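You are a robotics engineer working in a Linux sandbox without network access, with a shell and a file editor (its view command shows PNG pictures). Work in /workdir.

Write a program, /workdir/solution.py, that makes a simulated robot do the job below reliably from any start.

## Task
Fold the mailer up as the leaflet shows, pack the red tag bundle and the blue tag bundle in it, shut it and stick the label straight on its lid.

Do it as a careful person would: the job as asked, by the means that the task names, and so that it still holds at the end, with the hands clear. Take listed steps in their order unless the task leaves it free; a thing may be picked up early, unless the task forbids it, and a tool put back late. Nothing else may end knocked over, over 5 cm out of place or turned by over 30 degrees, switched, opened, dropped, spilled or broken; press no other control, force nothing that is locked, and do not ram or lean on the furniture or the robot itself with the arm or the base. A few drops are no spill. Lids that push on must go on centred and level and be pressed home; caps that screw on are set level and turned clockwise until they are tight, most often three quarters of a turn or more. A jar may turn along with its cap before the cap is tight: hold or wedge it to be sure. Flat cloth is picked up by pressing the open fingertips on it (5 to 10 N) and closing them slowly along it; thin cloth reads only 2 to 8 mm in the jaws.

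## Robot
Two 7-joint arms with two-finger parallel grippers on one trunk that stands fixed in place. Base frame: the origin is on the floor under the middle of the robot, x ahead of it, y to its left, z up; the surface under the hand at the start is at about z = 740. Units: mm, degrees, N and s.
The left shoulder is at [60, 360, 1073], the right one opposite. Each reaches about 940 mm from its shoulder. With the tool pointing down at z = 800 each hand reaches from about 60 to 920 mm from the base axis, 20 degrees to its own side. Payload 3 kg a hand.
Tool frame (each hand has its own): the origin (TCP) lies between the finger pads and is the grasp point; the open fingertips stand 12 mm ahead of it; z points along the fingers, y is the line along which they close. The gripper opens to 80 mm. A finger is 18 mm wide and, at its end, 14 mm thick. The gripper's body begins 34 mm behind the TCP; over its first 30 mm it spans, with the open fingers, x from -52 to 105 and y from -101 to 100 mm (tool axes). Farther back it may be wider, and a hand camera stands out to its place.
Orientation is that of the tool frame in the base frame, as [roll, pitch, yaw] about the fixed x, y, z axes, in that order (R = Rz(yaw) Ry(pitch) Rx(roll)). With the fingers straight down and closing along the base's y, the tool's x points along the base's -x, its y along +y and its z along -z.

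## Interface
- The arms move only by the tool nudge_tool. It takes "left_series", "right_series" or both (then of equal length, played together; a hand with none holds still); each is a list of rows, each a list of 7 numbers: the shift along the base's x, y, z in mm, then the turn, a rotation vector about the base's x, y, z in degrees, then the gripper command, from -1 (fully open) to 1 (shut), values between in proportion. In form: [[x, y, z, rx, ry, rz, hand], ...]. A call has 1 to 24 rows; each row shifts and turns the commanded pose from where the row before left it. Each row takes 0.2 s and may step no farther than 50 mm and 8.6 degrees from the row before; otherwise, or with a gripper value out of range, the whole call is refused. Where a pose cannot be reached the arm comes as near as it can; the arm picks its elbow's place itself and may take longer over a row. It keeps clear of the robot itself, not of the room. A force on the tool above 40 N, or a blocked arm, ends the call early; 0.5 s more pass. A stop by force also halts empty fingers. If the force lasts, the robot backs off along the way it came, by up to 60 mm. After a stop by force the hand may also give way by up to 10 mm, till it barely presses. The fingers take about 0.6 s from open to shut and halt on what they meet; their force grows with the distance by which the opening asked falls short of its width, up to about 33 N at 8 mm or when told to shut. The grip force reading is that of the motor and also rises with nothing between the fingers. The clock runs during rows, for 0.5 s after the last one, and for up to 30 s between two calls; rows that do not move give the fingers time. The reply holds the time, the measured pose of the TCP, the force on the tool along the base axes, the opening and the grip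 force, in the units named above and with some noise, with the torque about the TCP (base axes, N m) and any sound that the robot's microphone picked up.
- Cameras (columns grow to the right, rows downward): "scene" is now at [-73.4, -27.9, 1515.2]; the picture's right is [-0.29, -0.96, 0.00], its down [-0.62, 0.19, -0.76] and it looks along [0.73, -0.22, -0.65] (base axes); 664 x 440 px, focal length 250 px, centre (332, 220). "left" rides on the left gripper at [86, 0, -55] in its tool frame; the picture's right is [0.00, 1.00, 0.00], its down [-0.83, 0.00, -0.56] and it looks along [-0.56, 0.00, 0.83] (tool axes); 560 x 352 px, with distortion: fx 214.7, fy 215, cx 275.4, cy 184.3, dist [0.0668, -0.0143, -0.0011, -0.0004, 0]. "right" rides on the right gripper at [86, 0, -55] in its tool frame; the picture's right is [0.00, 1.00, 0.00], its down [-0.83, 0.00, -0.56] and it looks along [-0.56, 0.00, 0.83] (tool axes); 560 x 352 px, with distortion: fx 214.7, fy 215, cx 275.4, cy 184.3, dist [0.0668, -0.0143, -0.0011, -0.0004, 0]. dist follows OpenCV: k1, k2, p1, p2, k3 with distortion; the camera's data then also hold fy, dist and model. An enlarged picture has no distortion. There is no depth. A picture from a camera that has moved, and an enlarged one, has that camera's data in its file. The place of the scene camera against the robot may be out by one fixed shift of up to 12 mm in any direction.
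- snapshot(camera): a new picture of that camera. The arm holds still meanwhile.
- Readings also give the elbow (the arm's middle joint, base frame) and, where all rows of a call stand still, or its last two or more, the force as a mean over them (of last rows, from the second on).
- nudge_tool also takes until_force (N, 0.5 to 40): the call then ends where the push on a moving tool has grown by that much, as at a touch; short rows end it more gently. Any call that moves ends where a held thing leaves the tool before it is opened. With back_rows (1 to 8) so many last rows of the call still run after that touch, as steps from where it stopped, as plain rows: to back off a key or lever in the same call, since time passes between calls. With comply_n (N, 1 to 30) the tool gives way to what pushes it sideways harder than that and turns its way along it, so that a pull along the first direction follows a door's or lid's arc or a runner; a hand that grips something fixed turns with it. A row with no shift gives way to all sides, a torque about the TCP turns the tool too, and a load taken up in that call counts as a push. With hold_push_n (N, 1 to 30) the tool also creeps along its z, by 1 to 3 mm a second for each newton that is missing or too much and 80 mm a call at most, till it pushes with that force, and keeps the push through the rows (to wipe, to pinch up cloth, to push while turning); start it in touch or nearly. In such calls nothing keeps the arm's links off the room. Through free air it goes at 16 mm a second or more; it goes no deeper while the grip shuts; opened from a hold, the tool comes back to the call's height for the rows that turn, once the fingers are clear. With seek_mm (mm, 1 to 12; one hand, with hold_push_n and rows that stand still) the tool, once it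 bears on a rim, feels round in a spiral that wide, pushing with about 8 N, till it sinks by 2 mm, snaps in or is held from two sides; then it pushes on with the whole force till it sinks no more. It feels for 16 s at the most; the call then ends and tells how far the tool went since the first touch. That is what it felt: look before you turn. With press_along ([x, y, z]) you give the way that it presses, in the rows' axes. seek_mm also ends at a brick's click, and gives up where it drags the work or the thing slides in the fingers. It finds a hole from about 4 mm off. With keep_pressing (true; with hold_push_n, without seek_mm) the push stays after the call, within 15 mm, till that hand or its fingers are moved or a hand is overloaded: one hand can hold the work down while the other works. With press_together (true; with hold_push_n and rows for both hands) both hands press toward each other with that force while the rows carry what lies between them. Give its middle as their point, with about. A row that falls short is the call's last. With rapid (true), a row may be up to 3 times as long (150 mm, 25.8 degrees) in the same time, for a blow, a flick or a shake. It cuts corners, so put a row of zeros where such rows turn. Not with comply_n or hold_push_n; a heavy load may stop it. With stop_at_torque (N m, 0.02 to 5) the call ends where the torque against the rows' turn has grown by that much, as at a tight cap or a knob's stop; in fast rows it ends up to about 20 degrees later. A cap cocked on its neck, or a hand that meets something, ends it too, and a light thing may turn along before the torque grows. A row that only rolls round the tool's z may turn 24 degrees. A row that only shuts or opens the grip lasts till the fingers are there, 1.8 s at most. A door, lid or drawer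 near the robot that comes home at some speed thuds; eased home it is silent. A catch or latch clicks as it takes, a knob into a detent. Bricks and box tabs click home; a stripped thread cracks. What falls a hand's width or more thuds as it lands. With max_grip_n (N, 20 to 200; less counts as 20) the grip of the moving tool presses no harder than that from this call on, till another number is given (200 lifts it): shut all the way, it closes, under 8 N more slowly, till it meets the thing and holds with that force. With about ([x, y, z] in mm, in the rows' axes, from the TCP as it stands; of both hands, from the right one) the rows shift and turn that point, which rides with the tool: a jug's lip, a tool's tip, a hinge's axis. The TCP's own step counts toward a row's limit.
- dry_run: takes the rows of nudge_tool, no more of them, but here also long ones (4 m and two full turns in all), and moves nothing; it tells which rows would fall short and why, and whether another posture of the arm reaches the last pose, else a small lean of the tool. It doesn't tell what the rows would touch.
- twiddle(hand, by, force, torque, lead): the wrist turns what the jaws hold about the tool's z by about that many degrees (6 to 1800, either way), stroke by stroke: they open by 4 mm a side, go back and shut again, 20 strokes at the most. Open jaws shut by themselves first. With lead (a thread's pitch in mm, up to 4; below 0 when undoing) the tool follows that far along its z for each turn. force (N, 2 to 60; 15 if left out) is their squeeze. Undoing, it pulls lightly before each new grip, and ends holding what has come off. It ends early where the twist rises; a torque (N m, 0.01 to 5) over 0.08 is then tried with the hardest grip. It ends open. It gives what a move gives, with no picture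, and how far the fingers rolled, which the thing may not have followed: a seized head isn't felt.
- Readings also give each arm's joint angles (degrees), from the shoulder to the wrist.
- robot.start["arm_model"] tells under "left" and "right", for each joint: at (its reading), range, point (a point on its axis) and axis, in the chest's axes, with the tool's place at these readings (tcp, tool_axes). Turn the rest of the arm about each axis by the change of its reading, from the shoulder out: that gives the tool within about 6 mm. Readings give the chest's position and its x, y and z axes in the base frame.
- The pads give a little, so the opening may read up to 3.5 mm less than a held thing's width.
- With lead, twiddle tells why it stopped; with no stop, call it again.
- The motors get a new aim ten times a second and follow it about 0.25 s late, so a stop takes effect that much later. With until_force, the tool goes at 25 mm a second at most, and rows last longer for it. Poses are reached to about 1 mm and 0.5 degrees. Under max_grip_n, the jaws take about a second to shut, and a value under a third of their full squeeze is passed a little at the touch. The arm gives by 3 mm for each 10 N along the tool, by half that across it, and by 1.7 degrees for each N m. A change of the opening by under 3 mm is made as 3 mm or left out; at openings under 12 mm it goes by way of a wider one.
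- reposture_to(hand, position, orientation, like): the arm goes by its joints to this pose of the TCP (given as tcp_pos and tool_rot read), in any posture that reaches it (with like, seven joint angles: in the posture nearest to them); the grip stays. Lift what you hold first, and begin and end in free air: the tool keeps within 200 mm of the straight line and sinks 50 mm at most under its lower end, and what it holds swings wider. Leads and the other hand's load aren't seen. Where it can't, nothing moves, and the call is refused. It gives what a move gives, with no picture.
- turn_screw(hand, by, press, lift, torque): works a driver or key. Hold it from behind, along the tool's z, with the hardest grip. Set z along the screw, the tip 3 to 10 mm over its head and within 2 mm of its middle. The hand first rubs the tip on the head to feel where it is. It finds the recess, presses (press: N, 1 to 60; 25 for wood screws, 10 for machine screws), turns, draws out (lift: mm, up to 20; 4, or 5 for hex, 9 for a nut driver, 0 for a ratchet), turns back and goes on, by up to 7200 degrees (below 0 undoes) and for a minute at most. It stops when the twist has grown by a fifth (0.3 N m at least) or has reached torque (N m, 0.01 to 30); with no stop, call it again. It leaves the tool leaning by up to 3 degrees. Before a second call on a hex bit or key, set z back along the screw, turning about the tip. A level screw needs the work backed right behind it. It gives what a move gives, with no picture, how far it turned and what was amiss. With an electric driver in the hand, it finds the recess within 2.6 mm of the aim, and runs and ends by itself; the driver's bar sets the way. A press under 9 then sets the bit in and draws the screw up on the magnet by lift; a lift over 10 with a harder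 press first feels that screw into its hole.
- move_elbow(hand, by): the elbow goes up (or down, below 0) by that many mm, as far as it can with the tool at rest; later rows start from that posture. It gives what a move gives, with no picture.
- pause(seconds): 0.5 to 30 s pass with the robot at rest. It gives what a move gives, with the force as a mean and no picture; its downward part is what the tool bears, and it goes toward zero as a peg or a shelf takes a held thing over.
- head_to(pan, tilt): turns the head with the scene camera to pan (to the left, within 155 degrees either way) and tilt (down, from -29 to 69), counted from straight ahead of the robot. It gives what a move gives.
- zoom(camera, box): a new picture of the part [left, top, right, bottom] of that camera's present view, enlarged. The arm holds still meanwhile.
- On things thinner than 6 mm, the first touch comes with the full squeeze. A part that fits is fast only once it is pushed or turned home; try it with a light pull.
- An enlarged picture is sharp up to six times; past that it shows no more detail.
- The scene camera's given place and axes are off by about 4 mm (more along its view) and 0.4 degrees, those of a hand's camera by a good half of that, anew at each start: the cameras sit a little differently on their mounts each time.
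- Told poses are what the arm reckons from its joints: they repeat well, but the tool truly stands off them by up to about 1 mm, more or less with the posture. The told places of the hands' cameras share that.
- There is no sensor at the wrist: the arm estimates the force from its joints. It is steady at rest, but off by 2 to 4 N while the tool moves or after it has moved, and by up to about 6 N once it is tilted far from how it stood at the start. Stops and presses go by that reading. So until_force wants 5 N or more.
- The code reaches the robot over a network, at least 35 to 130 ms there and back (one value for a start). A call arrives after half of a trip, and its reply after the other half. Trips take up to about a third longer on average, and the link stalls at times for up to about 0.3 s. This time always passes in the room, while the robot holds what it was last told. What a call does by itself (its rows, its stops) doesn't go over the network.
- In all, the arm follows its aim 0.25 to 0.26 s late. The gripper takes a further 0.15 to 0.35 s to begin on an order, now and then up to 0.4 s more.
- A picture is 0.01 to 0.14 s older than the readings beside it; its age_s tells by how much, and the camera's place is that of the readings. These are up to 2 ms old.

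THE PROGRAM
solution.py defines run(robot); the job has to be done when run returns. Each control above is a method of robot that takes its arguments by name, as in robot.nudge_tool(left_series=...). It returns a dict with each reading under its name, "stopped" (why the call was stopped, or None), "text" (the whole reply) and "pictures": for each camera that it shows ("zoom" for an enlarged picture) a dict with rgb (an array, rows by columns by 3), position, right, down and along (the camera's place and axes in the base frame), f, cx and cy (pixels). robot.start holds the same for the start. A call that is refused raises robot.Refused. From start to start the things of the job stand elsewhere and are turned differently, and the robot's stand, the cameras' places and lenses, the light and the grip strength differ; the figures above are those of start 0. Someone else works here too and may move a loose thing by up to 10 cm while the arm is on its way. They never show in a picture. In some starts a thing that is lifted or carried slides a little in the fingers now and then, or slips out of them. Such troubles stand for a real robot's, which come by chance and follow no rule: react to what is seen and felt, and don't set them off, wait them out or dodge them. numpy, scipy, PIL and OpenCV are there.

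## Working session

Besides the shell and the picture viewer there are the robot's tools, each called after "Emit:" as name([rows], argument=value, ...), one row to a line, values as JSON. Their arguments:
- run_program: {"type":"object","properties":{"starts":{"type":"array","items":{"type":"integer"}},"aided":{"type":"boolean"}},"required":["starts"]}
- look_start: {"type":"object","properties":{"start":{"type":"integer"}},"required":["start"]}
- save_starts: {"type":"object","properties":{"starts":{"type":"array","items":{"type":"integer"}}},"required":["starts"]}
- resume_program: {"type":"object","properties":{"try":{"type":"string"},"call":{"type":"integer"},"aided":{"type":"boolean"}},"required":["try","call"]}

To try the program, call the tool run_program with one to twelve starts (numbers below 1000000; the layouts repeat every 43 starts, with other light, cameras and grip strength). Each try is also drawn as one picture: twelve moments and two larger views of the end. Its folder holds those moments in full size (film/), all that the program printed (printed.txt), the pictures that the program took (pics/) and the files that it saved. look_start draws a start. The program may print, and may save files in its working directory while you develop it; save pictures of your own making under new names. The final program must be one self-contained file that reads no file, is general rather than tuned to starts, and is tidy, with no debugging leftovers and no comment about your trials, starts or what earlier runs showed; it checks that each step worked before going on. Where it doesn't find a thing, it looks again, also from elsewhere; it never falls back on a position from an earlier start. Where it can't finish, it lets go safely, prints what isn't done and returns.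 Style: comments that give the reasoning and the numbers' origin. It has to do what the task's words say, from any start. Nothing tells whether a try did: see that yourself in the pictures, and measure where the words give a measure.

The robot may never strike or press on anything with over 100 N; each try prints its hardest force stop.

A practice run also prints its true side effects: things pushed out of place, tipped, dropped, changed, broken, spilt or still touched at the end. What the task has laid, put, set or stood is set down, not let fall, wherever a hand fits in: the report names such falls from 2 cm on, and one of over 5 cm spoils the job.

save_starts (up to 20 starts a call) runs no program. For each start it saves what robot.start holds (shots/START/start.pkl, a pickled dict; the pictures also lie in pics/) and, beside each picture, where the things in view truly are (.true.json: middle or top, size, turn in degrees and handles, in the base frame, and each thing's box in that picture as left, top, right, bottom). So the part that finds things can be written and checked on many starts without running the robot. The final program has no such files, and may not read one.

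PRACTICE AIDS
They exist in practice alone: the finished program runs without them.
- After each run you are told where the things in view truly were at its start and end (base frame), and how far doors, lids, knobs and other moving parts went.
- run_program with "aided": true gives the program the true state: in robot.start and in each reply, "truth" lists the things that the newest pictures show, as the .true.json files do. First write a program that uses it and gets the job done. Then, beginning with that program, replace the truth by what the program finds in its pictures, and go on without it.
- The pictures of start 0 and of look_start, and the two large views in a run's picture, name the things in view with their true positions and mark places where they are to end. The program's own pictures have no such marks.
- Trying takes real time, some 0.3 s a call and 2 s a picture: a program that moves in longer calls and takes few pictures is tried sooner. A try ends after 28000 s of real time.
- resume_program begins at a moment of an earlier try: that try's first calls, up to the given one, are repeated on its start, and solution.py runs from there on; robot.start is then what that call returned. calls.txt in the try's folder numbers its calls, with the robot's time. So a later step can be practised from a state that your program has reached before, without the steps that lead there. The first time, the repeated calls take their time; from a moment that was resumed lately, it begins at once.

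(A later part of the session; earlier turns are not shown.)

Emit:
run_program(starts=[548,543,546,550,555], aided=true)

```text
start 548: the program ran to its end; ended at 312 s after 171 calls; force stops 0; side effects: none; picture: runs/242_start548/film.png
truly, at the start (base frame, mm): mailer middle [653.0, -91.0, 741.0], turned 39.0 degrees; red tag bundle middle [558.0, 207.0, 748.0], turned -74.0 degrees; mailer inside top [650.0, -88.0, 743.0], turned 39.0 degrees; blue tag bundle middle [763.0, 221.0, 748.0], turned -38.0 degrees; label middle [772.0, -404.0, 815.0], turned -94.0 degrees; mailer right lid wing middle [627.0, 99.0, 741.0], turned to 0.0 degrees (shut 90.0, open 0.0); mailer tuck flap middle [502.0, 97.0, 741.0], turned to -0.0 degrees (shut 90.0, open 0.0); head plate middle [640.0, 397.0, 758.0], turned 0.0 degrees; mailer left front ear middle [618.0, -222.0, 741.0], turned to -0.0 degrees (shut 90.0, open 0.0); mailer left inner wall middle [512.0, -203.0, 741.0], turned to 0.0 degrees (shut 90.0, open 0.0); mailer lid middle [551.0, 37.0, 741.0], turned to -0.0 degrees (shut 90.0, open 0.0); mailer left wall top middle [536.0, -184.0, 741.0], turned to 0.0 degrees (shut 90.0, open 0.0); plate rest middle [640.0, 436.0, 746.0], turned -90.0 degrees; mailer left outer wall middle [561.0, -164.0, 741.0], turned to -0.0 degrees (shut 90.0, open 0.0); mailer right back ear middle [687.0, 40.0, 741.0], turned to 0.0 degrees (shut 90.0, open 0.0); stripper plate middle [640.0, 475.0, 756.0], turned 0.0 degrees
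truly, at the end (base frame, mm): mailer middle [584.0, 56.0, 794.0], turned -62.0 degrees; red tag bundle middle [486.0, 489.0, 748.0], turned -90.0 degrees; mailer inside top [586.0, 57.0, 791.0], turned -62.0 degrees; blue tag bundle middle [487.0, 376.0, 748.0], turned -90.0 degrees; label middle [772.0, -404.0, 815.0], turned -94.0 degrees; mailer front wall middle [597.0, 63.0, 855.0], turned to 86.0 degrees (shut 90.0, open 0.0); mailer left front ear middle [545.0, 153.0, 868.0], turned to -35.5 degrees (shut 90.0, open 0.0); mailer right front ear middle [643.0, -12.0, 832.0], turned to 83.5 degrees (shut 90.0, open 0.0); mailer right outer wall middle [639.0, -47.0, 794.0], turned to 0.8 degrees (shut 90.0, open 0.0); mailer left outer wall middle [531.0, 160.0, 794.0], turned to 1.4 degrees (shut 90.0, open 0.0); mailer right wall top middle [654.0, -75.0, 794.0], turned to 1.0 degrees (shut 90.0, open 0.0); mailer right back ear middle [660.0, -4.0, 765.0], turned to 81.7 degrees (shut 90.0, open 0.0); mailer left wall top middle [517.0, 189.0, 795.0], turned to 1.3 degrees (shut 90.0, open 0.0); mailer back wall middle [620.0, 75.0, 742.0], turned to 77.4 degrees (shut 90.0, open 0.0); mailer right inner wall middle [669.0, -102.0, 795.0], turned to 0.8 degrees (shut 90.0, open 0.0); mailer left inner wall middle [504.0, 217.0, 795.0], turned to 1.2 degrees (shut 90.0, open 0.0)
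truly, parts that move: mailer right lid wing turns from 90 (shut) to 0 (open) degrees: 0 at the start, -1.3 to 1.3 on the way, 1.3 at the end; mailer tuck flap turns from 90 (shut) to 0 (open) degrees: -0 at the start, -15.4 to 9.1 on the way, -1.3 at the end; mailer left front ear turns from 90 (shut) to 0 (open) degrees: -0 at the start, -72.5 to 0.1 on the way, -35.5 at the end; mailer left inner wall turns from 90 (shut) to 0 (open) degrees: 0 at the start, 0 to 1.2 on the way, 1.2 at the end; mailer lid turns from 90 (shut) to 0 (open) degrees: -0 at the start, -1.1 to 14.9 on the way, 2.3 at the end; mailer left wall top turns from 90 (shut) to 0 (open) degrees: 0 at the start, 0 to 1.3 on the way, 1.3 at the end; mailer left outer wall turns from 90 (shut) to 0 (open) degrees: -0 at the start, -0 to 1.4 on the way, 1.4 at the end; mailer right back ear turns from 90 (shut) to 0 (open) degrees: 0 at the start, -6.8 to 142.8 on the way, 81.7 at the end
DROP ['right', 3]
TROUBLE 168 the mailer is not as it should be by now [('go_on', 1985), ('raise_side', 1432), ('regain_hold', 1421), ('put_back', 1514), ('look_down', 853), ('measure', 835)]
left [-424.4   99.   289.7] [ 0.7 -1.9  0.3] 40.0 [-18. -18.   2. 145.   1.  54. -16.]
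right [  0.3   0.8 260.4] [ 0.9 -1.2 -0.7] 80.0 [ 20.  25.  21.  96. -10.  60.  16.]

start 543: the program ran to its end; ended at 393 s after 217 calls; force stops 0; side effects: order box flap is still touched; order box right side is still touched; order box right inner is still touched; picture: runs/242_start543/film.png
truly, at the start (base frame, mm): mailer middle [488.0, -134.0, 741.0], turned 76.0 degrees; red tag bundle middle [499.0, 140.0, 748.0], turned 61.0 degrees; mailer inside top [484.0, -133.0, 743.0], turned 76.0 degrees; blue tag bundle middle [663.0, 161.0, 748.0], turned -44.0 degrees; label middle [439.0, -499.0, 815.0], turned -62.0 degrees; mailer right inner wall middle [533.0, 40.0, 741.0], turned to 0.0 degrees (shut 90.0, open 0.0); mailer right wall top middle [525.0, 10.0, 741.0], turned to 0.0 degrees (shut 90.0, open 0.0); mailer right outer wall middle [517.0, -21.0, 741.0], turned to -0.0 degrees (shut 90.0, open 0.0); mailer right back ear middle [436.0, -9.0, 741.0], turned to 0.0 degrees (shut 90.0, open 0.0); mailer right front ear middle [594.0, -50.0, 741.0], turned to -0.0 degrees (shut 90.0, open 0.0); mailer left front ear middle [539.0, -260.0, 741.0], turned to -0.0 degrees (shut 90.0, open 0.0); mailer left wall top middle [451.0, -279.0, 741.0], turned to 0.0 degrees (shut 90.0, open 0.0); mailer left inner wall middle [443.0, -309.0, 741.0], turned to 0.0 degrees (shut 90.0, open 0.0); label feeder middle [475.0, -480.0, 777.0], turned -62.0 degrees; mailer left outer wall middle [459.0, -248.0, 741.0], turned to -0.0 degrees (shut 90.0, open 0.0); mailer right lid wing middle [353.0, 1.0, 741.0], turned to 0.0 degrees (shut 90.0, open 0.0)
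truly, at the end (base frame, mm): mailer middle [407.0, 25.0, 742.0], turned -58.0 degrees; red tag bundle middle [654.0, 340.0, 748.0], turned -180.0 degrees; mailer inside top [410.0, 27.0, 743.0], turned -58.0 degrees; blue tag bundle middle [656.0, 420.0, 748.0], turned 0.0 degrees; label middle [439.0, -499.0, 815.0], turned -62.0 degrees; mailer right inner wall middle [443.0, -32.0, 783.0], turned to 115.6 degrees (shut 90.0, open 0.0); mailer right outer wall middle [454.0, -50.0, 770.0], turned to 89.6 degrees (shut 90.0, open 0.0); mailer right wall top middle [453.0, -49.0, 802.0], turned to 24.5 degrees (shut 90.0, open 0.0); mailer right front ear middle [425.0, -64.0, 770.0], turned to 89.5 degrees (shut 90.0, open 0.0); mailer right back ear middle [488.0, -24.0, 776.0], turned to 89.3 degrees (shut 90.0, open 0.0); mailer tuck flap middle [460.0, 59.0, 923.0], turned to -5.4 degrees (shut 90.0, open 0.0); mailer front wall middle [360.0, -4.0, 770.0], turned to 86.9 degrees (shut 90.0, open 0.0); mailer back wall middle [462.0, 60.0, 768.0], turned to 67.4 degrees (shut 90.0, open 0.0); mailer left lid wing middle [413.0, 145.0, 847.0], turned to 0.1 degrees (shut 90.0, open 0.0); mailer right lid wing middle [518.0, -20.0, 847.0], turned to -1.4 degrees (shut 90.0, open 0.0); mailer lid middle [465.0, 62.0, 846.0], turned to 29.4 degrees (shut 90.0, open 0.0)
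truly, parts that move: mailer right inner wall turns from 90 (shut) to 0 (open) degrees: 0 at the start, -2.6 to 116.2 on the way, 115.6 at the end; mailer right wall top turns from 90 (shut) to 0 (open) degrees: 0 at the start, -3.1 to 63.6 on the way, 24.5 at the end; mailer right outer wall turns from 90 (shut) to 0 (open) degrees: -0 at the start, -6.5 to 90.4 on the way, 89.6 at the end; mailer right back ear turns from 90 (shut) to 0 (open) degrees: 0 at the start, -7.7 to 139.7 on the way, 89.3 at the end; mailer right front ear turns from 90 (shut) to 0 (open) degrees: -0 at the start, -69.8 to 153.1 on the way, 89.5 at the end; mailer left front ear turns from 90 (shut) to 0 (open) degrees: -0 at the start, -69.8 to 0.1 on the way, -32.4 at the end; mailer left wall top turns from 90 (shut) to 0 (open) degrees: 0 at the start, 0 to 1 on the way, 1 at the end; mailer left inner wall turns from 90 (shut) to 0 (open) degrees: 0 at the start, 0 to 1.1 on the way, 1.1 at the end
   !155 row 18 (left hand): the arm was blocked (arm near the other arm);  [ 197. -176. 1306.]
DROP ['right', 2]
TROUBLE 214 the right inner wall does not go down [('go_on', 1985), ('roll_side', 1476)]
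left [-53.8  56.6 202.3] [ 1.4 -1.7  1.9] 2.0 [ 17.  -9.  24. 157.  54.  12. -69.]
right [75.1 -7.2 34.6] [-1.1  3.4  8.3] 40.1 [ 32.  26.   6. 137. -14.  13.  19.]

start 546: the program ran to its end; ended at 408 s after 206 calls; force stops 0; side effects: none; picture: runs/242_start546/film.png
truly, at the start (base frame, mm): mailer middle [413.0, -104.0, 741.0], turned -43.0 degrees; red tag bundle middle [339.0, 216.0, 748.0], turned -159.0 degrees; mailer inside top [416.0, -101.0, 743.0], turned -43.0 degrees; blue tag bundle middle [463.0, 331.0, 748.0], turned -8.0 degrees; label middle [497.0, -407.0, 815.0], turned -81.0 degrees; label feeder middle [537.0, -401.0, 777.0], turned -81.0 degrees; mailer right inner wall middle [544.0, -228.0, 741.0], turned to 0.0 degrees (shut 90.0, open 0.0); mailer right wall top middle [521.0, -206.0, 741.0], turned to 0.0 degrees (shut 90.0, open 0.0); mailer right front ear middle [436.0, -238.0, 741.0], turned to -0.0 degrees (shut 90.0, open 0.0); mailer right outer wall middle [498.0, -185.0, 741.0], turned to -0.0 degrees (shut 90.0, open 0.0); mailer right back ear middle [548.0, -120.0, 741.0], turned to 0.0 degrees (shut 90.0, open 0.0); mailer tuck flap middle [579.0, 71.0, 741.0], turned to -0.0 degrees (shut 90.0, open 0.0); mailer left lid wing middle [455.0, 82.0, 741.0], turned to 0.0 degrees (shut 90.0, open 0.0); mailer front wall middle [357.0, -164.0, 741.0], turned to 0.0 degrees (shut 90.0, open 0.0); mailer lid middle [526.0, 15.0, 741.0], turned to -0.0 degrees (shut 90.0, open 0.0); mailer leaflet middle [771.0, 5.0, 873.0], turned -91.0 degrees
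truly, at the end (base frame, mm): mailer middle [440.0, 19.0, 741.0], turned -52.0 degrees; red tag bundle middle [560.0, 340.0, 748.0], turned 180.0 degrees; mailer inside top [443.0, 22.0, 743.0], turned -52.0 degrees; blue tag bundle middle [567.0, 420.0, 748.0], turned -1.0 degrees; label middle [497.0, -407.0, 815.0], turned -81.0 degrees; mailer right lid wing middle [568.0, -5.0, 846.0], turned to -1.3 degrees (shut 90.0, open 0.0); mailer tuck flap middle [527.0, 87.0, 919.0], turned to -1.7 degrees (shut 90.0, open 0.0); mailer lid middle [508.0, 72.0, 846.0], turned to 0.2 degrees (shut 90.0, open 0.0); mailer right back ear middle [525.0, -27.0, 774.0], turned to 79.9 degrees (shut 90.0, open 0.0); mailer right front ear middle [467.0, -69.0, 770.0], turned to 85.6 degrees (shut 90.0, open 0.0); stop pin middle [470.0, 620.0, 788.0], turned -90.0 degrees; head plate middle [390.0, 447.0, 758.0], turned 0.0 degrees; stop pin middle [515.0, 620.0, 788.0], turned -90.0 degrees; mailer right inner wall middle [549.0, -124.0, 742.0], turned to -0.2 degrees (shut 90.0, open 0.0); mailer right wall top middle [530.0, -99.0, 742.0], turned to -0.3 degrees (shut 90.0, open 0.0); stripper plate middle [390.0, 525.0, 756.0], turned 0.0 degrees
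truly, parts that move: mailer right inner wall turns from 90 (shut) to 0 (open) degrees: 0 at the start, -0.2 to 0.1 on the way, -0.2 at the end; mailer right wall top turns from 90 (shut) to 0 (open) degrees: 0 at the start, -0.3 to 0.1 on the way, -0.3 at the end; mailer right front ear turns from 90 (shut) to 0 (open) degrees: -0 at the start, -66.1 to 150.6 on the way, 85.6 at the end; mailer right outer wall turns from 90 (shut) to 0 (open) degrees: -0 at the start, -5.6 to 1.4 on the way, 0.4 at the end; mailer right back ear turns from 90 (shut) to 0 (open) degrees: 0 at the start, -6.7 to 140.7 on the way, 79.9 at the end; mailer tuck flap turns from 90 (shut) to 0 (open) degrees: -0 at the start, -15.3 to 8.3 on the way, -1.7 at the end; mailer left lid wing turns from 90 (shut) to 0 (open) degrees: 0 at the start, 0 to 0.1 on the way, 0.1 at the end; mailer front wall turns from 90 (shut) to 0 (open) degrees: 0 at the start, -0.2 to 159.5 on the way, 85.6 at the end
DROP ['right', 2]
TROUBLE 203 the left hand does not get hold of the tuck flap [('go_on', 1985), ('raise_side', 1432), ('regain_hold', 1423), ('take_tuck', 1536)]
left [-338.1  298.3  290.1] [ 1.3 -1.2  0.8] 40.0 [-18. -18.   2. 145.   1.  54. -16.]
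right [179.8  -0.1 290.3] [ 0.1 -0.6 -1.8] 55.6 [   7.    2.   19.  122.   -1.   56. -101.]

start 550: the program ran to its end; ended at 274 s after 141 calls; force stops 0; side effects: none; picture: runs/242_start550/film.png
truly, at the start (base frame, mm): mailer middle [488.0, -70.0, 741.0], turned -65.0 degrees; red tag bundle middle [451.0, 339.0, 748.0], turned 71.0 degrees; mailer inside top [492.0, -68.0, 743.0], turned -65.0 degrees; blue tag bundle middle [739.0, 231.0, 748.0], turned 16.0 degrees; label middle [650.0, -269.0, 815.0], turned -83.0 degrees; mailer right front ear middle [460.0, -202.0, 741.0], turned to -0.0 degrees (shut 90.0, open 0.0); mailer right wall top middle [550.0, -205.0, 741.0], turned to 0.0 degrees (shut 90.0, open 0.0); mailer right outer wall middle [537.0, -176.0, 741.0], turned to -0.0 degrees (shut 90.0, open 0.0); mailer right inner wall middle [563.0, -233.0, 741.0], turned to 0.0 degrees (shut 90.0, open 0.0); mailer front wall middle [414.0, -104.0, 741.0], turned to 0.0 degrees (shut 90.0, open 0.0); mailer right back ear middle [607.0, -134.0, 741.0], turned to 0.0 degrees (shut 90.0, open 0.0); label feeder middle [690.0, -263.0, 777.0], turned -83.0 degrees; mailer left inner wall middle [413.0, 94.0, 741.0], turned to 0.0 degrees (shut 90.0, open 0.0); mailer back wall middle [563.0, -35.0, 741.0], turned to -0.0 degrees (shut 90.0, open 0.0); mailer left back ear middle [517.0, 63.0, 741.0], turned to 0.0 degrees (shut 90.0, open 0.0); mailer left wall top middle [426.0, 66.0, 741.0], turned to 0.0 degrees (shut 90.0, open 0.0)
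truly, at the end (base frame, mm): mailer middle [588.0, 152.0, 791.0], turned -62.0 degrees; red tag bundle middle [703.0, 341.0, 748.0], turned 180.0 degrees; mailer inside top [591.0, 154.0, 788.0], turned -62.0 degrees; blue tag bundle middle [705.0, 420.0, 748.0], turned 0.0 degrees; label middle [650.0, -269.0, 815.0], turned -83.0 degrees; mailer front wall middle [592.0, 154.0, 854.0], turned to 86.8 degrees (shut 90.0, open 0.0); mailer left front ear middle [537.0, 243.0, 866.0], turned to -35.8 degrees (shut 90.0, open 0.0); mailer right front ear middle [642.0, 82.0, 832.0], turned to 83.8 degrees (shut 90.0, open 0.0); mailer left outer wall middle [534.0, 256.0, 792.0], turned to 1.0 degrees (shut 90.0, open 0.0); mailer right outer wall middle [644.0, 50.0, 792.0], turned to 1.0 degrees (shut 90.0, open 0.0); mailer right back ear middle [670.0, 96.0, 768.0], turned to 81.2 degrees (shut 90.0, open 0.0); mailer left wall top middle [519.0, 284.0, 792.0], turned to 1.2 degrees (shut 90.0, open 0.0); mailer right wall top middle [659.0, 22.0, 792.0], turned to 0.8 degrees (shut 90.0, open 0.0); mailer back wall middle [632.0, 176.0, 745.0], turned to 73.5 degrees (shut 90.0, open 0.0); mailer left inner wall middle [506.0, 313.0, 793.0], turned to 1.2 degrees (shut 90.0, open 0.0); mailer lid middle [703.0, 214.0, 756.0], turned to 1.8 degrees (shut 90.0, open 0.0)
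truly, parts that move: mailer right front ear turns from 90 (shut) to 0 (open) degrees: -0 at the start, -73.2 to 148.8 on the way, 83.8 at the end; mailer right wall top turns from 90 (shut) to 0 (open) degrees: 0 at the start, -1.6 to 1.1 on the way, 0.8 at the end; mailer right outer wall turns from 90 (shut) to 0 (open) degrees: -0 at the start, -5 to 3.1 on the way, 1 at the end; mailer right inner wall turns from 90 (shut) to 0 (open) degrees: 0 at the start, -1.3 to 0.7 on the way, 0.7 at the end; mailer front wall turns from 90 (shut) to 0 (open) degrees: 0 at the start, 0 to 161.3 on the way, 86.8 at the end; mailer right back ear turns from 90 (shut) to 0 (open) degrees: 0 at the start, -7.1 to 140.5 on the way, 81.2 at the end; mailer left inner wall turns from 90 (shut) to 0 (open) degrees: 0 at the start, 0 to 1.2 on the way, 1.2 at the end; mailer back wall turns from 90 (shut) to 0 (open) degrees: -0 at the start, -0 to 88.1 on the way, 73.5 at the end
DROP ['right', 3]
TROUBLE 138 the mailer is not as it should be by now [('go_on', 1985), ('raise_side', 1432), ('regain_hold', 1421), ('put_back', 1514), ('look_down', 853), ('measure', 835)]
left [-334.3   45.1  290.2] [1.  0.  1.3] 40.0 [-15. -18.   0. 145.   0.  53. -15.]
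right [ -0.4   1.1 260.5] [0.1 0.7 0.1] 79.7 [ 29.  41.  23.  71. -16.  71.  24.]

start 555: the program ran to its end; ended at 276 s after 135 calls; force stops 0; side effects: none; picture: runs/242_start555/film.png
truly, at the start (base frame, mm): mailer middle [521.0, -156.0, 741.0], turned -102.0 degrees; red tag bundle middle [504.0, 138.0, 748.0], turned -29.0 degrees; mailer inside top [525.0, -156.0, 743.0], turned -102.0 degrees; blue tag bundle middle [681.0, 197.0, 748.0], turned -118.0 degrees; label middle [515.0, -558.0, 815.0], turned -86.0 degrees; mailer left inner wall middle [559.0, 20.0, 741.0], turned to 0.0 degrees (shut 90.0, open 0.0); mailer left wall top middle [552.0, -10.0, 741.0], turned to 0.0 degrees (shut 90.0, open 0.0); mailer left back ear middle [623.0, -67.0, 741.0], turned to 0.0 degrees (shut 90.0, open 0.0); mailer left outer wall middle [545.0, -41.0, 741.0], turned to -0.0 degrees (shut 90.0, open 0.0); mailer right back ear middle [577.0, -279.0, 741.0], turned to 0.0 degrees (shut 90.0, open 0.0); mailer left lid wing middle [702.0, -94.0, 741.0], turned to 0.0 degrees (shut 90.0, open 0.0); mailer right inner wall middle [483.0, -332.0, 741.0], turned to 0.0 degrees (shut 90.0, open 0.0); mailer right wall top middle [490.0, -301.0, 741.0], turned to 0.0 degrees (shut 90.0, open 0.0); mailer right outer wall middle [496.0, -270.0, 741.0], turned to -0.0 degrees (shut 90.0, open 0.0); mailer right lid wing middle [661.0, -286.0, 741.0], turned to 0.0 degrees (shut 90.0, open 0.0); mailer left front ear middle [464.0, -32.0, 741.0], turned to -0.0 degrees (shut 90.0, open 0.0)
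truly, at the end (base frame, mm): mailer middle [587.0, 40.0, 793.0], turned -60.0 degrees; red tag bundle middle [704.0, 340.0, 748.0], turned 0.0 degrees; mailer inside top [589.0, 42.0, 789.0], turned -60.0 degrees; blue tag bundle middle [704.0, 420.0, 748.0], turned 0.0 degrees; label middle [515.0, -558.0, 815.0], turned -86.0 degrees; mailer right inner wall middle [680.0, -114.0, 793.0], turned to 0.4 degrees (shut 90.0, open 0.0); mailer right wall top middle [663.0, -88.0, 793.0], turned to 0.8 degrees (shut 90.0, open 0.0); mailer right front ear middle [646.0, -27.0, 834.0], turned to 82.1 degrees (shut 90.0, open 0.0); mailer right outer wall middle [646.0, -60.0, 793.0], turned to 1.1 degrees (shut 90.0, open 0.0); mailer right back ear middle [671.0, -13.0, 765.0], turned to 80.9 degrees (shut 90.0, open 0.0); mailer leaflet middle [892.0, -131.0, 873.0], turned -92.0 degrees; mailer right lid wing middle [747.0, 21.0, 742.0], turned to 0.7 degrees (shut 90.0, open 0.0); mailer front wall middle [593.0, 44.0, 856.0], turned to 84.1 degrees (shut 90.0, open 0.0); mailer back wall middle [627.0, 64.0, 742.0], turned to 70.2 degrees (shut 90.0, open 0.0); mailer lid middle [697.0, 105.0, 742.0], turned to 0.8 degrees (shut 90.0, open 0.0); hole punch middle [485.0, 520.0, 770.0], turned -90.0 degrees
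truly, parts that move: mailer left inner wall turns from 90 (shut) to 0 (open) degrees: 0 at the start, 0 to 1.1 on the way, 1.1 at the end; mailer left wall top turns from 90 (shut) to 0 (open) degrees: 0 at the start, 0 to 1 on the way, 1 at the end; mailer left back ear turns from 90 (shut) to 0 (open) degrees: 0 at the start, -1.2 to 0 on the way, 0 at the end; mailer left outer wall turns from 90 (shut) to 0 (open) degrees: -0 at the start, -0 to 1.1 on the way, 1.1 at the end; mailer right back ear turns from 90 (shut) to 0 (open) degrees: 0 at the start, -7 to 141.8 on the way, 80.9 at the end; mailer left lid wing turns from 90 (shut) to 0 (open) degrees: 0 at the start, 0 to 0.1 on the way, 0.1 at the end; mailer right inner wall turns from 90 (shut) to 0 (open) degrees: 0 at the start, -2.1 to 0.6 on the way, 0.4 at the end; mailer right wall top turns from 90 (shut) to 0 (open) degrees: 0 at the start, -2.5 to 1 on the way, 0.8 at the end
DROP ['right', 3]
TROUBLE 132 the mailer is not as it should be by now [('go_on', 1985), ('raise_side', 1432), ('regain_hold', 1422), ('inspect_side', 1331), ('measure', 835)]
left [-440.1   49.2  289.9] [-1.1 -0.5  0.1] 39.9 [-16. -18.   1. 145.   1.  54. -16.]
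right [179.2   0.1 150.3] [0.6 0.  1.8] 55.6 [  2.  47.  27.  80. -23.  59. -87.]
```

```bash
cd /workdir; cp dev/plain_241.py solution.py; for d in runs/242_start*; do echo "== $d"; sed -n '/ears r/,$p' $d/log.txt | grep -v "^   !.*click\|TAB" | cut -c1-170 | sed 's/ RBE=90//; s/ RFE=90//; s/ RIW=9.//; s/ ROW=90//; s/ RWT=8.//'; done
```

```text
== runs/242_start543
166 ears r [ 1.5 -4.5 -0.9]
DROP ['right', 2]
  > dropl l [-85.8  47.1 227.1] e[ 1.  -0.3 -0.3] F[-0.4  0.2 -1. ] w0.0 r [196.3  -0.2  41.5] e[ 0.1 -0.2 -0.8] F[-0.   1.4 -2.3] w75.8 
       FW=87 RBE=80 RFE=87 TF=-3 @-6.3,-2.0,4.7 t0
  177 measure r err 2.5,-1.4,0.1 n262 b0.00 RO~0 L~1 | BW=78 FW=87 LFE=-32 RBE=80 RFE=87 TF=-3
178 put_back
  180 measure r err 4.3,-1.6,0.0 n219 b0.00 RO~1 L~11 | BW=78 FW=87 RBE=80 RFE=87 TF=-3
  183 unmoved l True
  189 measure r err 2.3,-1.0,-0.3 n249 b0.00  | BW=66 FW=87 LFE=-32 L=27 RBE=80 RFE=87 TF=-3
190 put_back
  193 unmoved l True
194 take_tuck l
  196 measure r err 4.5,-1.5,0.3 n181 b0.00  | BW=69 L=33 RBE=80 RFE=87 TF=-7
196 regain_hold r
203 lift_flap r
  205 measure r err 9.3,-1.2,0.5 n96 b0.00 RO~49 | BW=68 L=32 RBE=80 RFE=87 ROW=47
207 renew_hold l
  208 measure r err 4.7,0.2,0.1 n115 b0.00  | BW=71 L=27 RBE=80 RFE=87 ROW=46 TF=-6
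208 raise_side r [-4.5  4.4  0.2]
TROUBLE 214 the right inner wall does not go down [('go_on', 1985), ('roll_side', 1476)]
left [-53.8  56.6 202.3] [ 1.4 -1.7  1.9] 2.0 [ 17.  -9.  24. 157.  54.  12. -69.]
right [75.1 -7.2 34.6] [-1.1  3.4  8.3] 40.1 [ 32.  26.   6. 137. -14.  13.  19.]
BW=67 FW=87 L=30 RBE=89 RIW=116 RWT=24 TF=-5
BW=67 FW=87 L=30 RBE=89 RIW=116 RWT=24 TF=-5
BW=67 FW=87 L=30 RBE=89 RIW=116 RWT=24 TF=-5
== runs/242_start546
159 ears r [-1.4 -2.3 -0.1]
DROP ['right', 2]
  > dropl l [-87.8  50.  227.3] e[ 1.2 -0.   0.3] F[-0.   1.8  1.2] w0.0 r [196.1  -0.7  41.9] e[-0.1 -0.7 -0.4] F[ 0.6  1.3 -3.9] w75.7 
       FW=86 RBE=80 RFE=86 @-9.3,-0.4,4.0 t0
  170 measure r err 0.2,-1.8,-0.3 n286 b0.00 RO~1 L~-1 | BW=78 FW=86 LFE=-30 RBE=80 RFE=86
171 put_back
  173 measure r err 3.0,-2.0,-0.4 n261 b0.00 RO~0 L~-1 | BW=78 FW=86 RBE=80 RFE=86
  176 unmoved l True
  182 measure r err 0.5,-1.5,0.3 n225 b0.00  | BW=73 FW=86 LFE=-30 RBE=80 RFE=86
183 put_back
  186 unmoved l True
  192 measure r err 0.5,-1.7,0.4 n320 b0.00  | BW=73 FW=86 LFE=-30 RBE=80 RFE=86
193 put_back
  196 unmoved l True
  202 measure r err 0.6,-1.5,0.3 n334 b0.00  | BW=72 FW=86 LFE=-30 RBE=80 RFE=86
203 put_back
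TROUBLE 203 the left hand does not get hold of the tuck flap [('go_on', 1985), ('raise_side', 1432), ('regain_hold', 1423), ('take_tuck', 1536)]
left [-338.1  298.3  290.1] [ 1.3 -1.2  0.8] 40.0 [-18. -18.   2. 145.   1.  54. -16.]
right [179.8  -0.1 290.3] [ 0.1 -0.6 -1.8] 55.6 [   7.    2.   19.  122.   -1.   56. -101.]
RBE=80 RFE=86
RBE=80 RFE=86
RBE=80 RFE=86
== runs/242_start548
156 ears r [-1.8  2.6  0.2]
DROP ['right', 3]
  > dropl l [-88.6  54.5 227.4] e[0.4 0.1 0.4] F[ 3.6 -0.8 -2.2] w0.0 r [152.4   0.5  42.3] e[0.2 0.5 0. ] F[ 2.2 -0.4 -0.1] w76.0 
       BW=78 FW=86 RBE=82 RFE=84 ROW=3 @-8.8,-8.6,4.9 t3
TROUBLE 168 the mailer is not as it should be by now [('go_on', 1985), ('raise_side', 1432), ('regain_hold', 1421), ('put_back', 1514), ('look_down', 853), ('measure', 83
left [-424.4   99.   289.7] [ 0.7 -1.9  0.3] 40.0 [-18. -18.   2. 145.   1.  54. -16.]
right [  0.3   0.8 260.4] [ 0.9 -1.2 -0.7] 80.0 [ 20.  25.  21.  96. -10.  60.  16.]
BW=77 FW=86 LFE=-36 RBE=82 RFE=84
BW=77 FW=86 LFE=-36 RBE=82 RFE=84
BW=77 FW=86 LFE=-36 RBE=82 RFE=84
== runs/242_start550
126 ears r [ 0.1 -0.8  0.2]
DROP ['right', 3]
  > dropl l [-87.3  51.3 228. ] e[ 0.4 -0.5  0.8] F[0.2 0.8 0.4] w0.0 r [152.6  -0.6  41.9] e[ 0.4 -0.6 -0.4] F[-0.2 -1.2 -0.7] w75.8 
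       BW=78 FW=86 RBE=81 RFE=84 ROW=3 @-9.5,-12.2,5.7 t3
TROUBLE 138 the mailer is not as it should be by now [('go_on', 1985), ('raise_side', 1432), ('regain_hold', 1421), ('put_back', 1514), ('look_down', 853), ('measure', 83
left [-334.3   45.1  290.2] [1.  0.  1.3] 40.0 [-15. -18.   0. 145.   0.  53. -15.]
right [ -0.4   1.1 260.5] [0.1 0.7 0.1] 79.7 [ 29.  41.  23.  71. -16.  71.  24.]
BW=74 FW=87 LFE=-36 RBE=81 RFE=84
BW=74 FW=87 LFE=-36 RBE=81 RFE=84
BW=74 FW=87 LFE=-36 RBE=81 RFE=84
== runs/242_start555
117 ears r [1.2 0.6 0.3]
DROP ['right', 3]
  > dropl l [-86.6  52.4 228. ] e[-0.5 -0.3  0.5] F[-1.5 -0.7  2.3] w0.0 r [152.4  -0.6  42.7] e[ 0.2 -0.6  0.4] F[3.1 0.7 1.4] w75.6 
       BW=78 FW=84 RBE=81 RFE=82 ROW=3 @-6.7,-10.6,5.3 t3
  129 measure r err -9.5,-65.8,-0.2 n43 b0.09 RO~3 L~-2 | BW=70 FW=84 LFE=-29 RBE=81 RFE=82
130 put_back
TROUBLE 132 the mailer is not as it should be by now [('go_on', 1985), ('raise_side', 1432), ('regain_hold', 1422), ('inspect_side', 1331), ('measure', 835)]
left [-440.1   49.2  289.9] [-1.1 -0.5  0.1] 39.9 [-16. -18.   1. 145.   1.  54. -16.]
right [179.2   0.1 150.3] [0.6 0.  1.8] 55.6 [  2.  47.  27.  80. -23.  59. -87.]
BW=70 FW=84 RBE=81 RFE=82
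BW=70 FW=84 RBE=81 RFE=82
BW=70 FW=84 RBE=81 RFE=82
```

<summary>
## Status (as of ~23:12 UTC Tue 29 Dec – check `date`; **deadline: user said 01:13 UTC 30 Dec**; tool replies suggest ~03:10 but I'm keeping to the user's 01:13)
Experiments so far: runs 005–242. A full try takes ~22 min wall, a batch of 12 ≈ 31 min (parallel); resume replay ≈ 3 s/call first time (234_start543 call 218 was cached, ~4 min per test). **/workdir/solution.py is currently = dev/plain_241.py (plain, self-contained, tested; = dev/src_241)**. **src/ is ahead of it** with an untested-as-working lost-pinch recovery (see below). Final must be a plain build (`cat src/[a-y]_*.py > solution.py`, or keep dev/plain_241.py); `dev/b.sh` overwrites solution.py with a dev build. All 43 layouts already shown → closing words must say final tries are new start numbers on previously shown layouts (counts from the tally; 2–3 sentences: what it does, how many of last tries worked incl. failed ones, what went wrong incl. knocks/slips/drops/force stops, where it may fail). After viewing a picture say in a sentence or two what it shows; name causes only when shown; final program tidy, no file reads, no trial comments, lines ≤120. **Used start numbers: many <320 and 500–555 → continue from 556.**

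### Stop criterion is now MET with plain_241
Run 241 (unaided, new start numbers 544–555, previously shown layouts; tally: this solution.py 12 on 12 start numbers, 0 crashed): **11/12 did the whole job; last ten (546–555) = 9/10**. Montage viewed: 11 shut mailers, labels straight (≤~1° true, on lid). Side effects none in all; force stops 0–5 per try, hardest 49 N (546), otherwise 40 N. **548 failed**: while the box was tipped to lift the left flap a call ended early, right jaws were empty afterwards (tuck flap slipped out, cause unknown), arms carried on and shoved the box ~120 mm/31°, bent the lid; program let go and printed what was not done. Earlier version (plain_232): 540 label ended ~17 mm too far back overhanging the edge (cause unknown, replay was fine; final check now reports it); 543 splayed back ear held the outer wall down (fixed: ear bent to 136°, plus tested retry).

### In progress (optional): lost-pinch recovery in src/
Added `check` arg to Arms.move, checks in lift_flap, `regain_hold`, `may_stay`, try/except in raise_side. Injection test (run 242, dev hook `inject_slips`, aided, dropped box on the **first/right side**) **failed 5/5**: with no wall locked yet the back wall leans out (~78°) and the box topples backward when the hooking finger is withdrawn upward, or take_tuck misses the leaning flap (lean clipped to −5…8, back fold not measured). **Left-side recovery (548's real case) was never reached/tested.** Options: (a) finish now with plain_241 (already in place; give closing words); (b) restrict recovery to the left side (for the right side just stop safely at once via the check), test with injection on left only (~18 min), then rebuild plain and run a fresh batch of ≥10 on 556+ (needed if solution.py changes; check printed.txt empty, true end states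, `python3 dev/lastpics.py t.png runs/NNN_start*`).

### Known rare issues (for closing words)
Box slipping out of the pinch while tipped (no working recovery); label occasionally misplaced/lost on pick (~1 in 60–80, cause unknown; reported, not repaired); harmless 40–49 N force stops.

```bash
cd /workdir; cmp solution.py dev/plain_241.py && echo same; diff -r src dev/src_241; wc -l src/*
```

```text
same
diff -r src/d_robot.py dev/src_241/d_robot.py
130,134c130,131
<     def move(self, left=None, right=None, step=40.0, swing=8.0, check=lambda: None, **options):
<         """Take one hand or both through a pose or a list of poses; `step` and `swing` limit each 0.2 s.
< 
<         `check` is called at the start and after each stop, and raises Trouble if the move must not go on.
<         """
---
>     def move(self, left=None, right=None, step=40.0, swing=8.0, **options):
>         """Take one hand or both through a pose or a list of poses; `step` and `swing` limit each 0.2 s."""
139d135
<             check()
diff -r src/e_job.py dev/src_241/e_job.py
670c670
<         held, check = arms.aim[other], lambda: self.pinches(other, 'tuck flap')
---
>         held = arms.aim[other]
682c682
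<         arms.go(hand, [hook(190)] * 2, step=10, check=check)
---
>         arms.go(hand, [hook(190)] * 2, step=10)
684,685c684,685
<                      other: [tipped(deg) for deg in steps(tip, 0, 1.5)] + [held]}, check=check)
<         arms.go(hand, [lift(fold) for fold in steps(24, 82, 4)], check=check)
---
>                      other: [tipped(deg) for deg in steps(tip, 0, 1.5)] + [held]})
>         arms.go(hand, [lift(fold) for fold in steps(24, 82, 4)])
688,698d687
<         check()
< 
<     def regain_hold(self, hand):
<         """Take that hand out from under its flap, and have the other one pinch the tuck flap wherever it is now."""
<         clear = self.arms.aim[hand].opened(76).backed(50)
<         self.arms.go(hand, [self.arms.aim[hand].opened(76)] * 3 + [clear, clear.raised(150)], step=20)
<         self.leave_tuck(OTHER[hand])
<         self.put_back(**{hand + ' outer': 15, 'lid': 10})
<         self.inspect_side(hand, **{hand + ' outer': 10, 'lid': 5})
<         self.take_tuck(OTHER[hand])
<         self.inspect_side(hand)
702,707c691,693
<         for _ in range(4):
<             try:
<                 self.lift_flap(hand)
<             except Trouble:     # the tipped box has slipped out of the pinch, or the finger has met something
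<                 self.regain_hold(hand)
<                 continue
---
>         for _ in range(3):
>             self.lift_flap(hand)
>             self.pinches(other, 'tuck flap')
779,782d764
<     def may_stay(self):
<         """Whether the box is at the third station, or cannot be carried: that takes its right wall and a raised lid."""
<         return self.box.gap(self.stations()[2]) < 30 or 'right inner' not in self.folds or self.folds['lid'] > 10
< 
789c771
<             if self.may_stay():
---
>             if self.box.gap(self.stations()[2]) < 30 or self.folds['lid'] > 10:     # a lowered lid bars the grip
803c785
<             if self.may_stay() and self.unmoved(hand):
---
>             if self.box.gap(self.stations()[2]) < 30 and self.unmoved(hand):
    83 src/a_geometry.py
   100 src/b_card.py
   294 src/c_vision.py
   249 src/d_robot.py
   866 src/e_job.py
   286 src/f_finish.py
  1878 total
```

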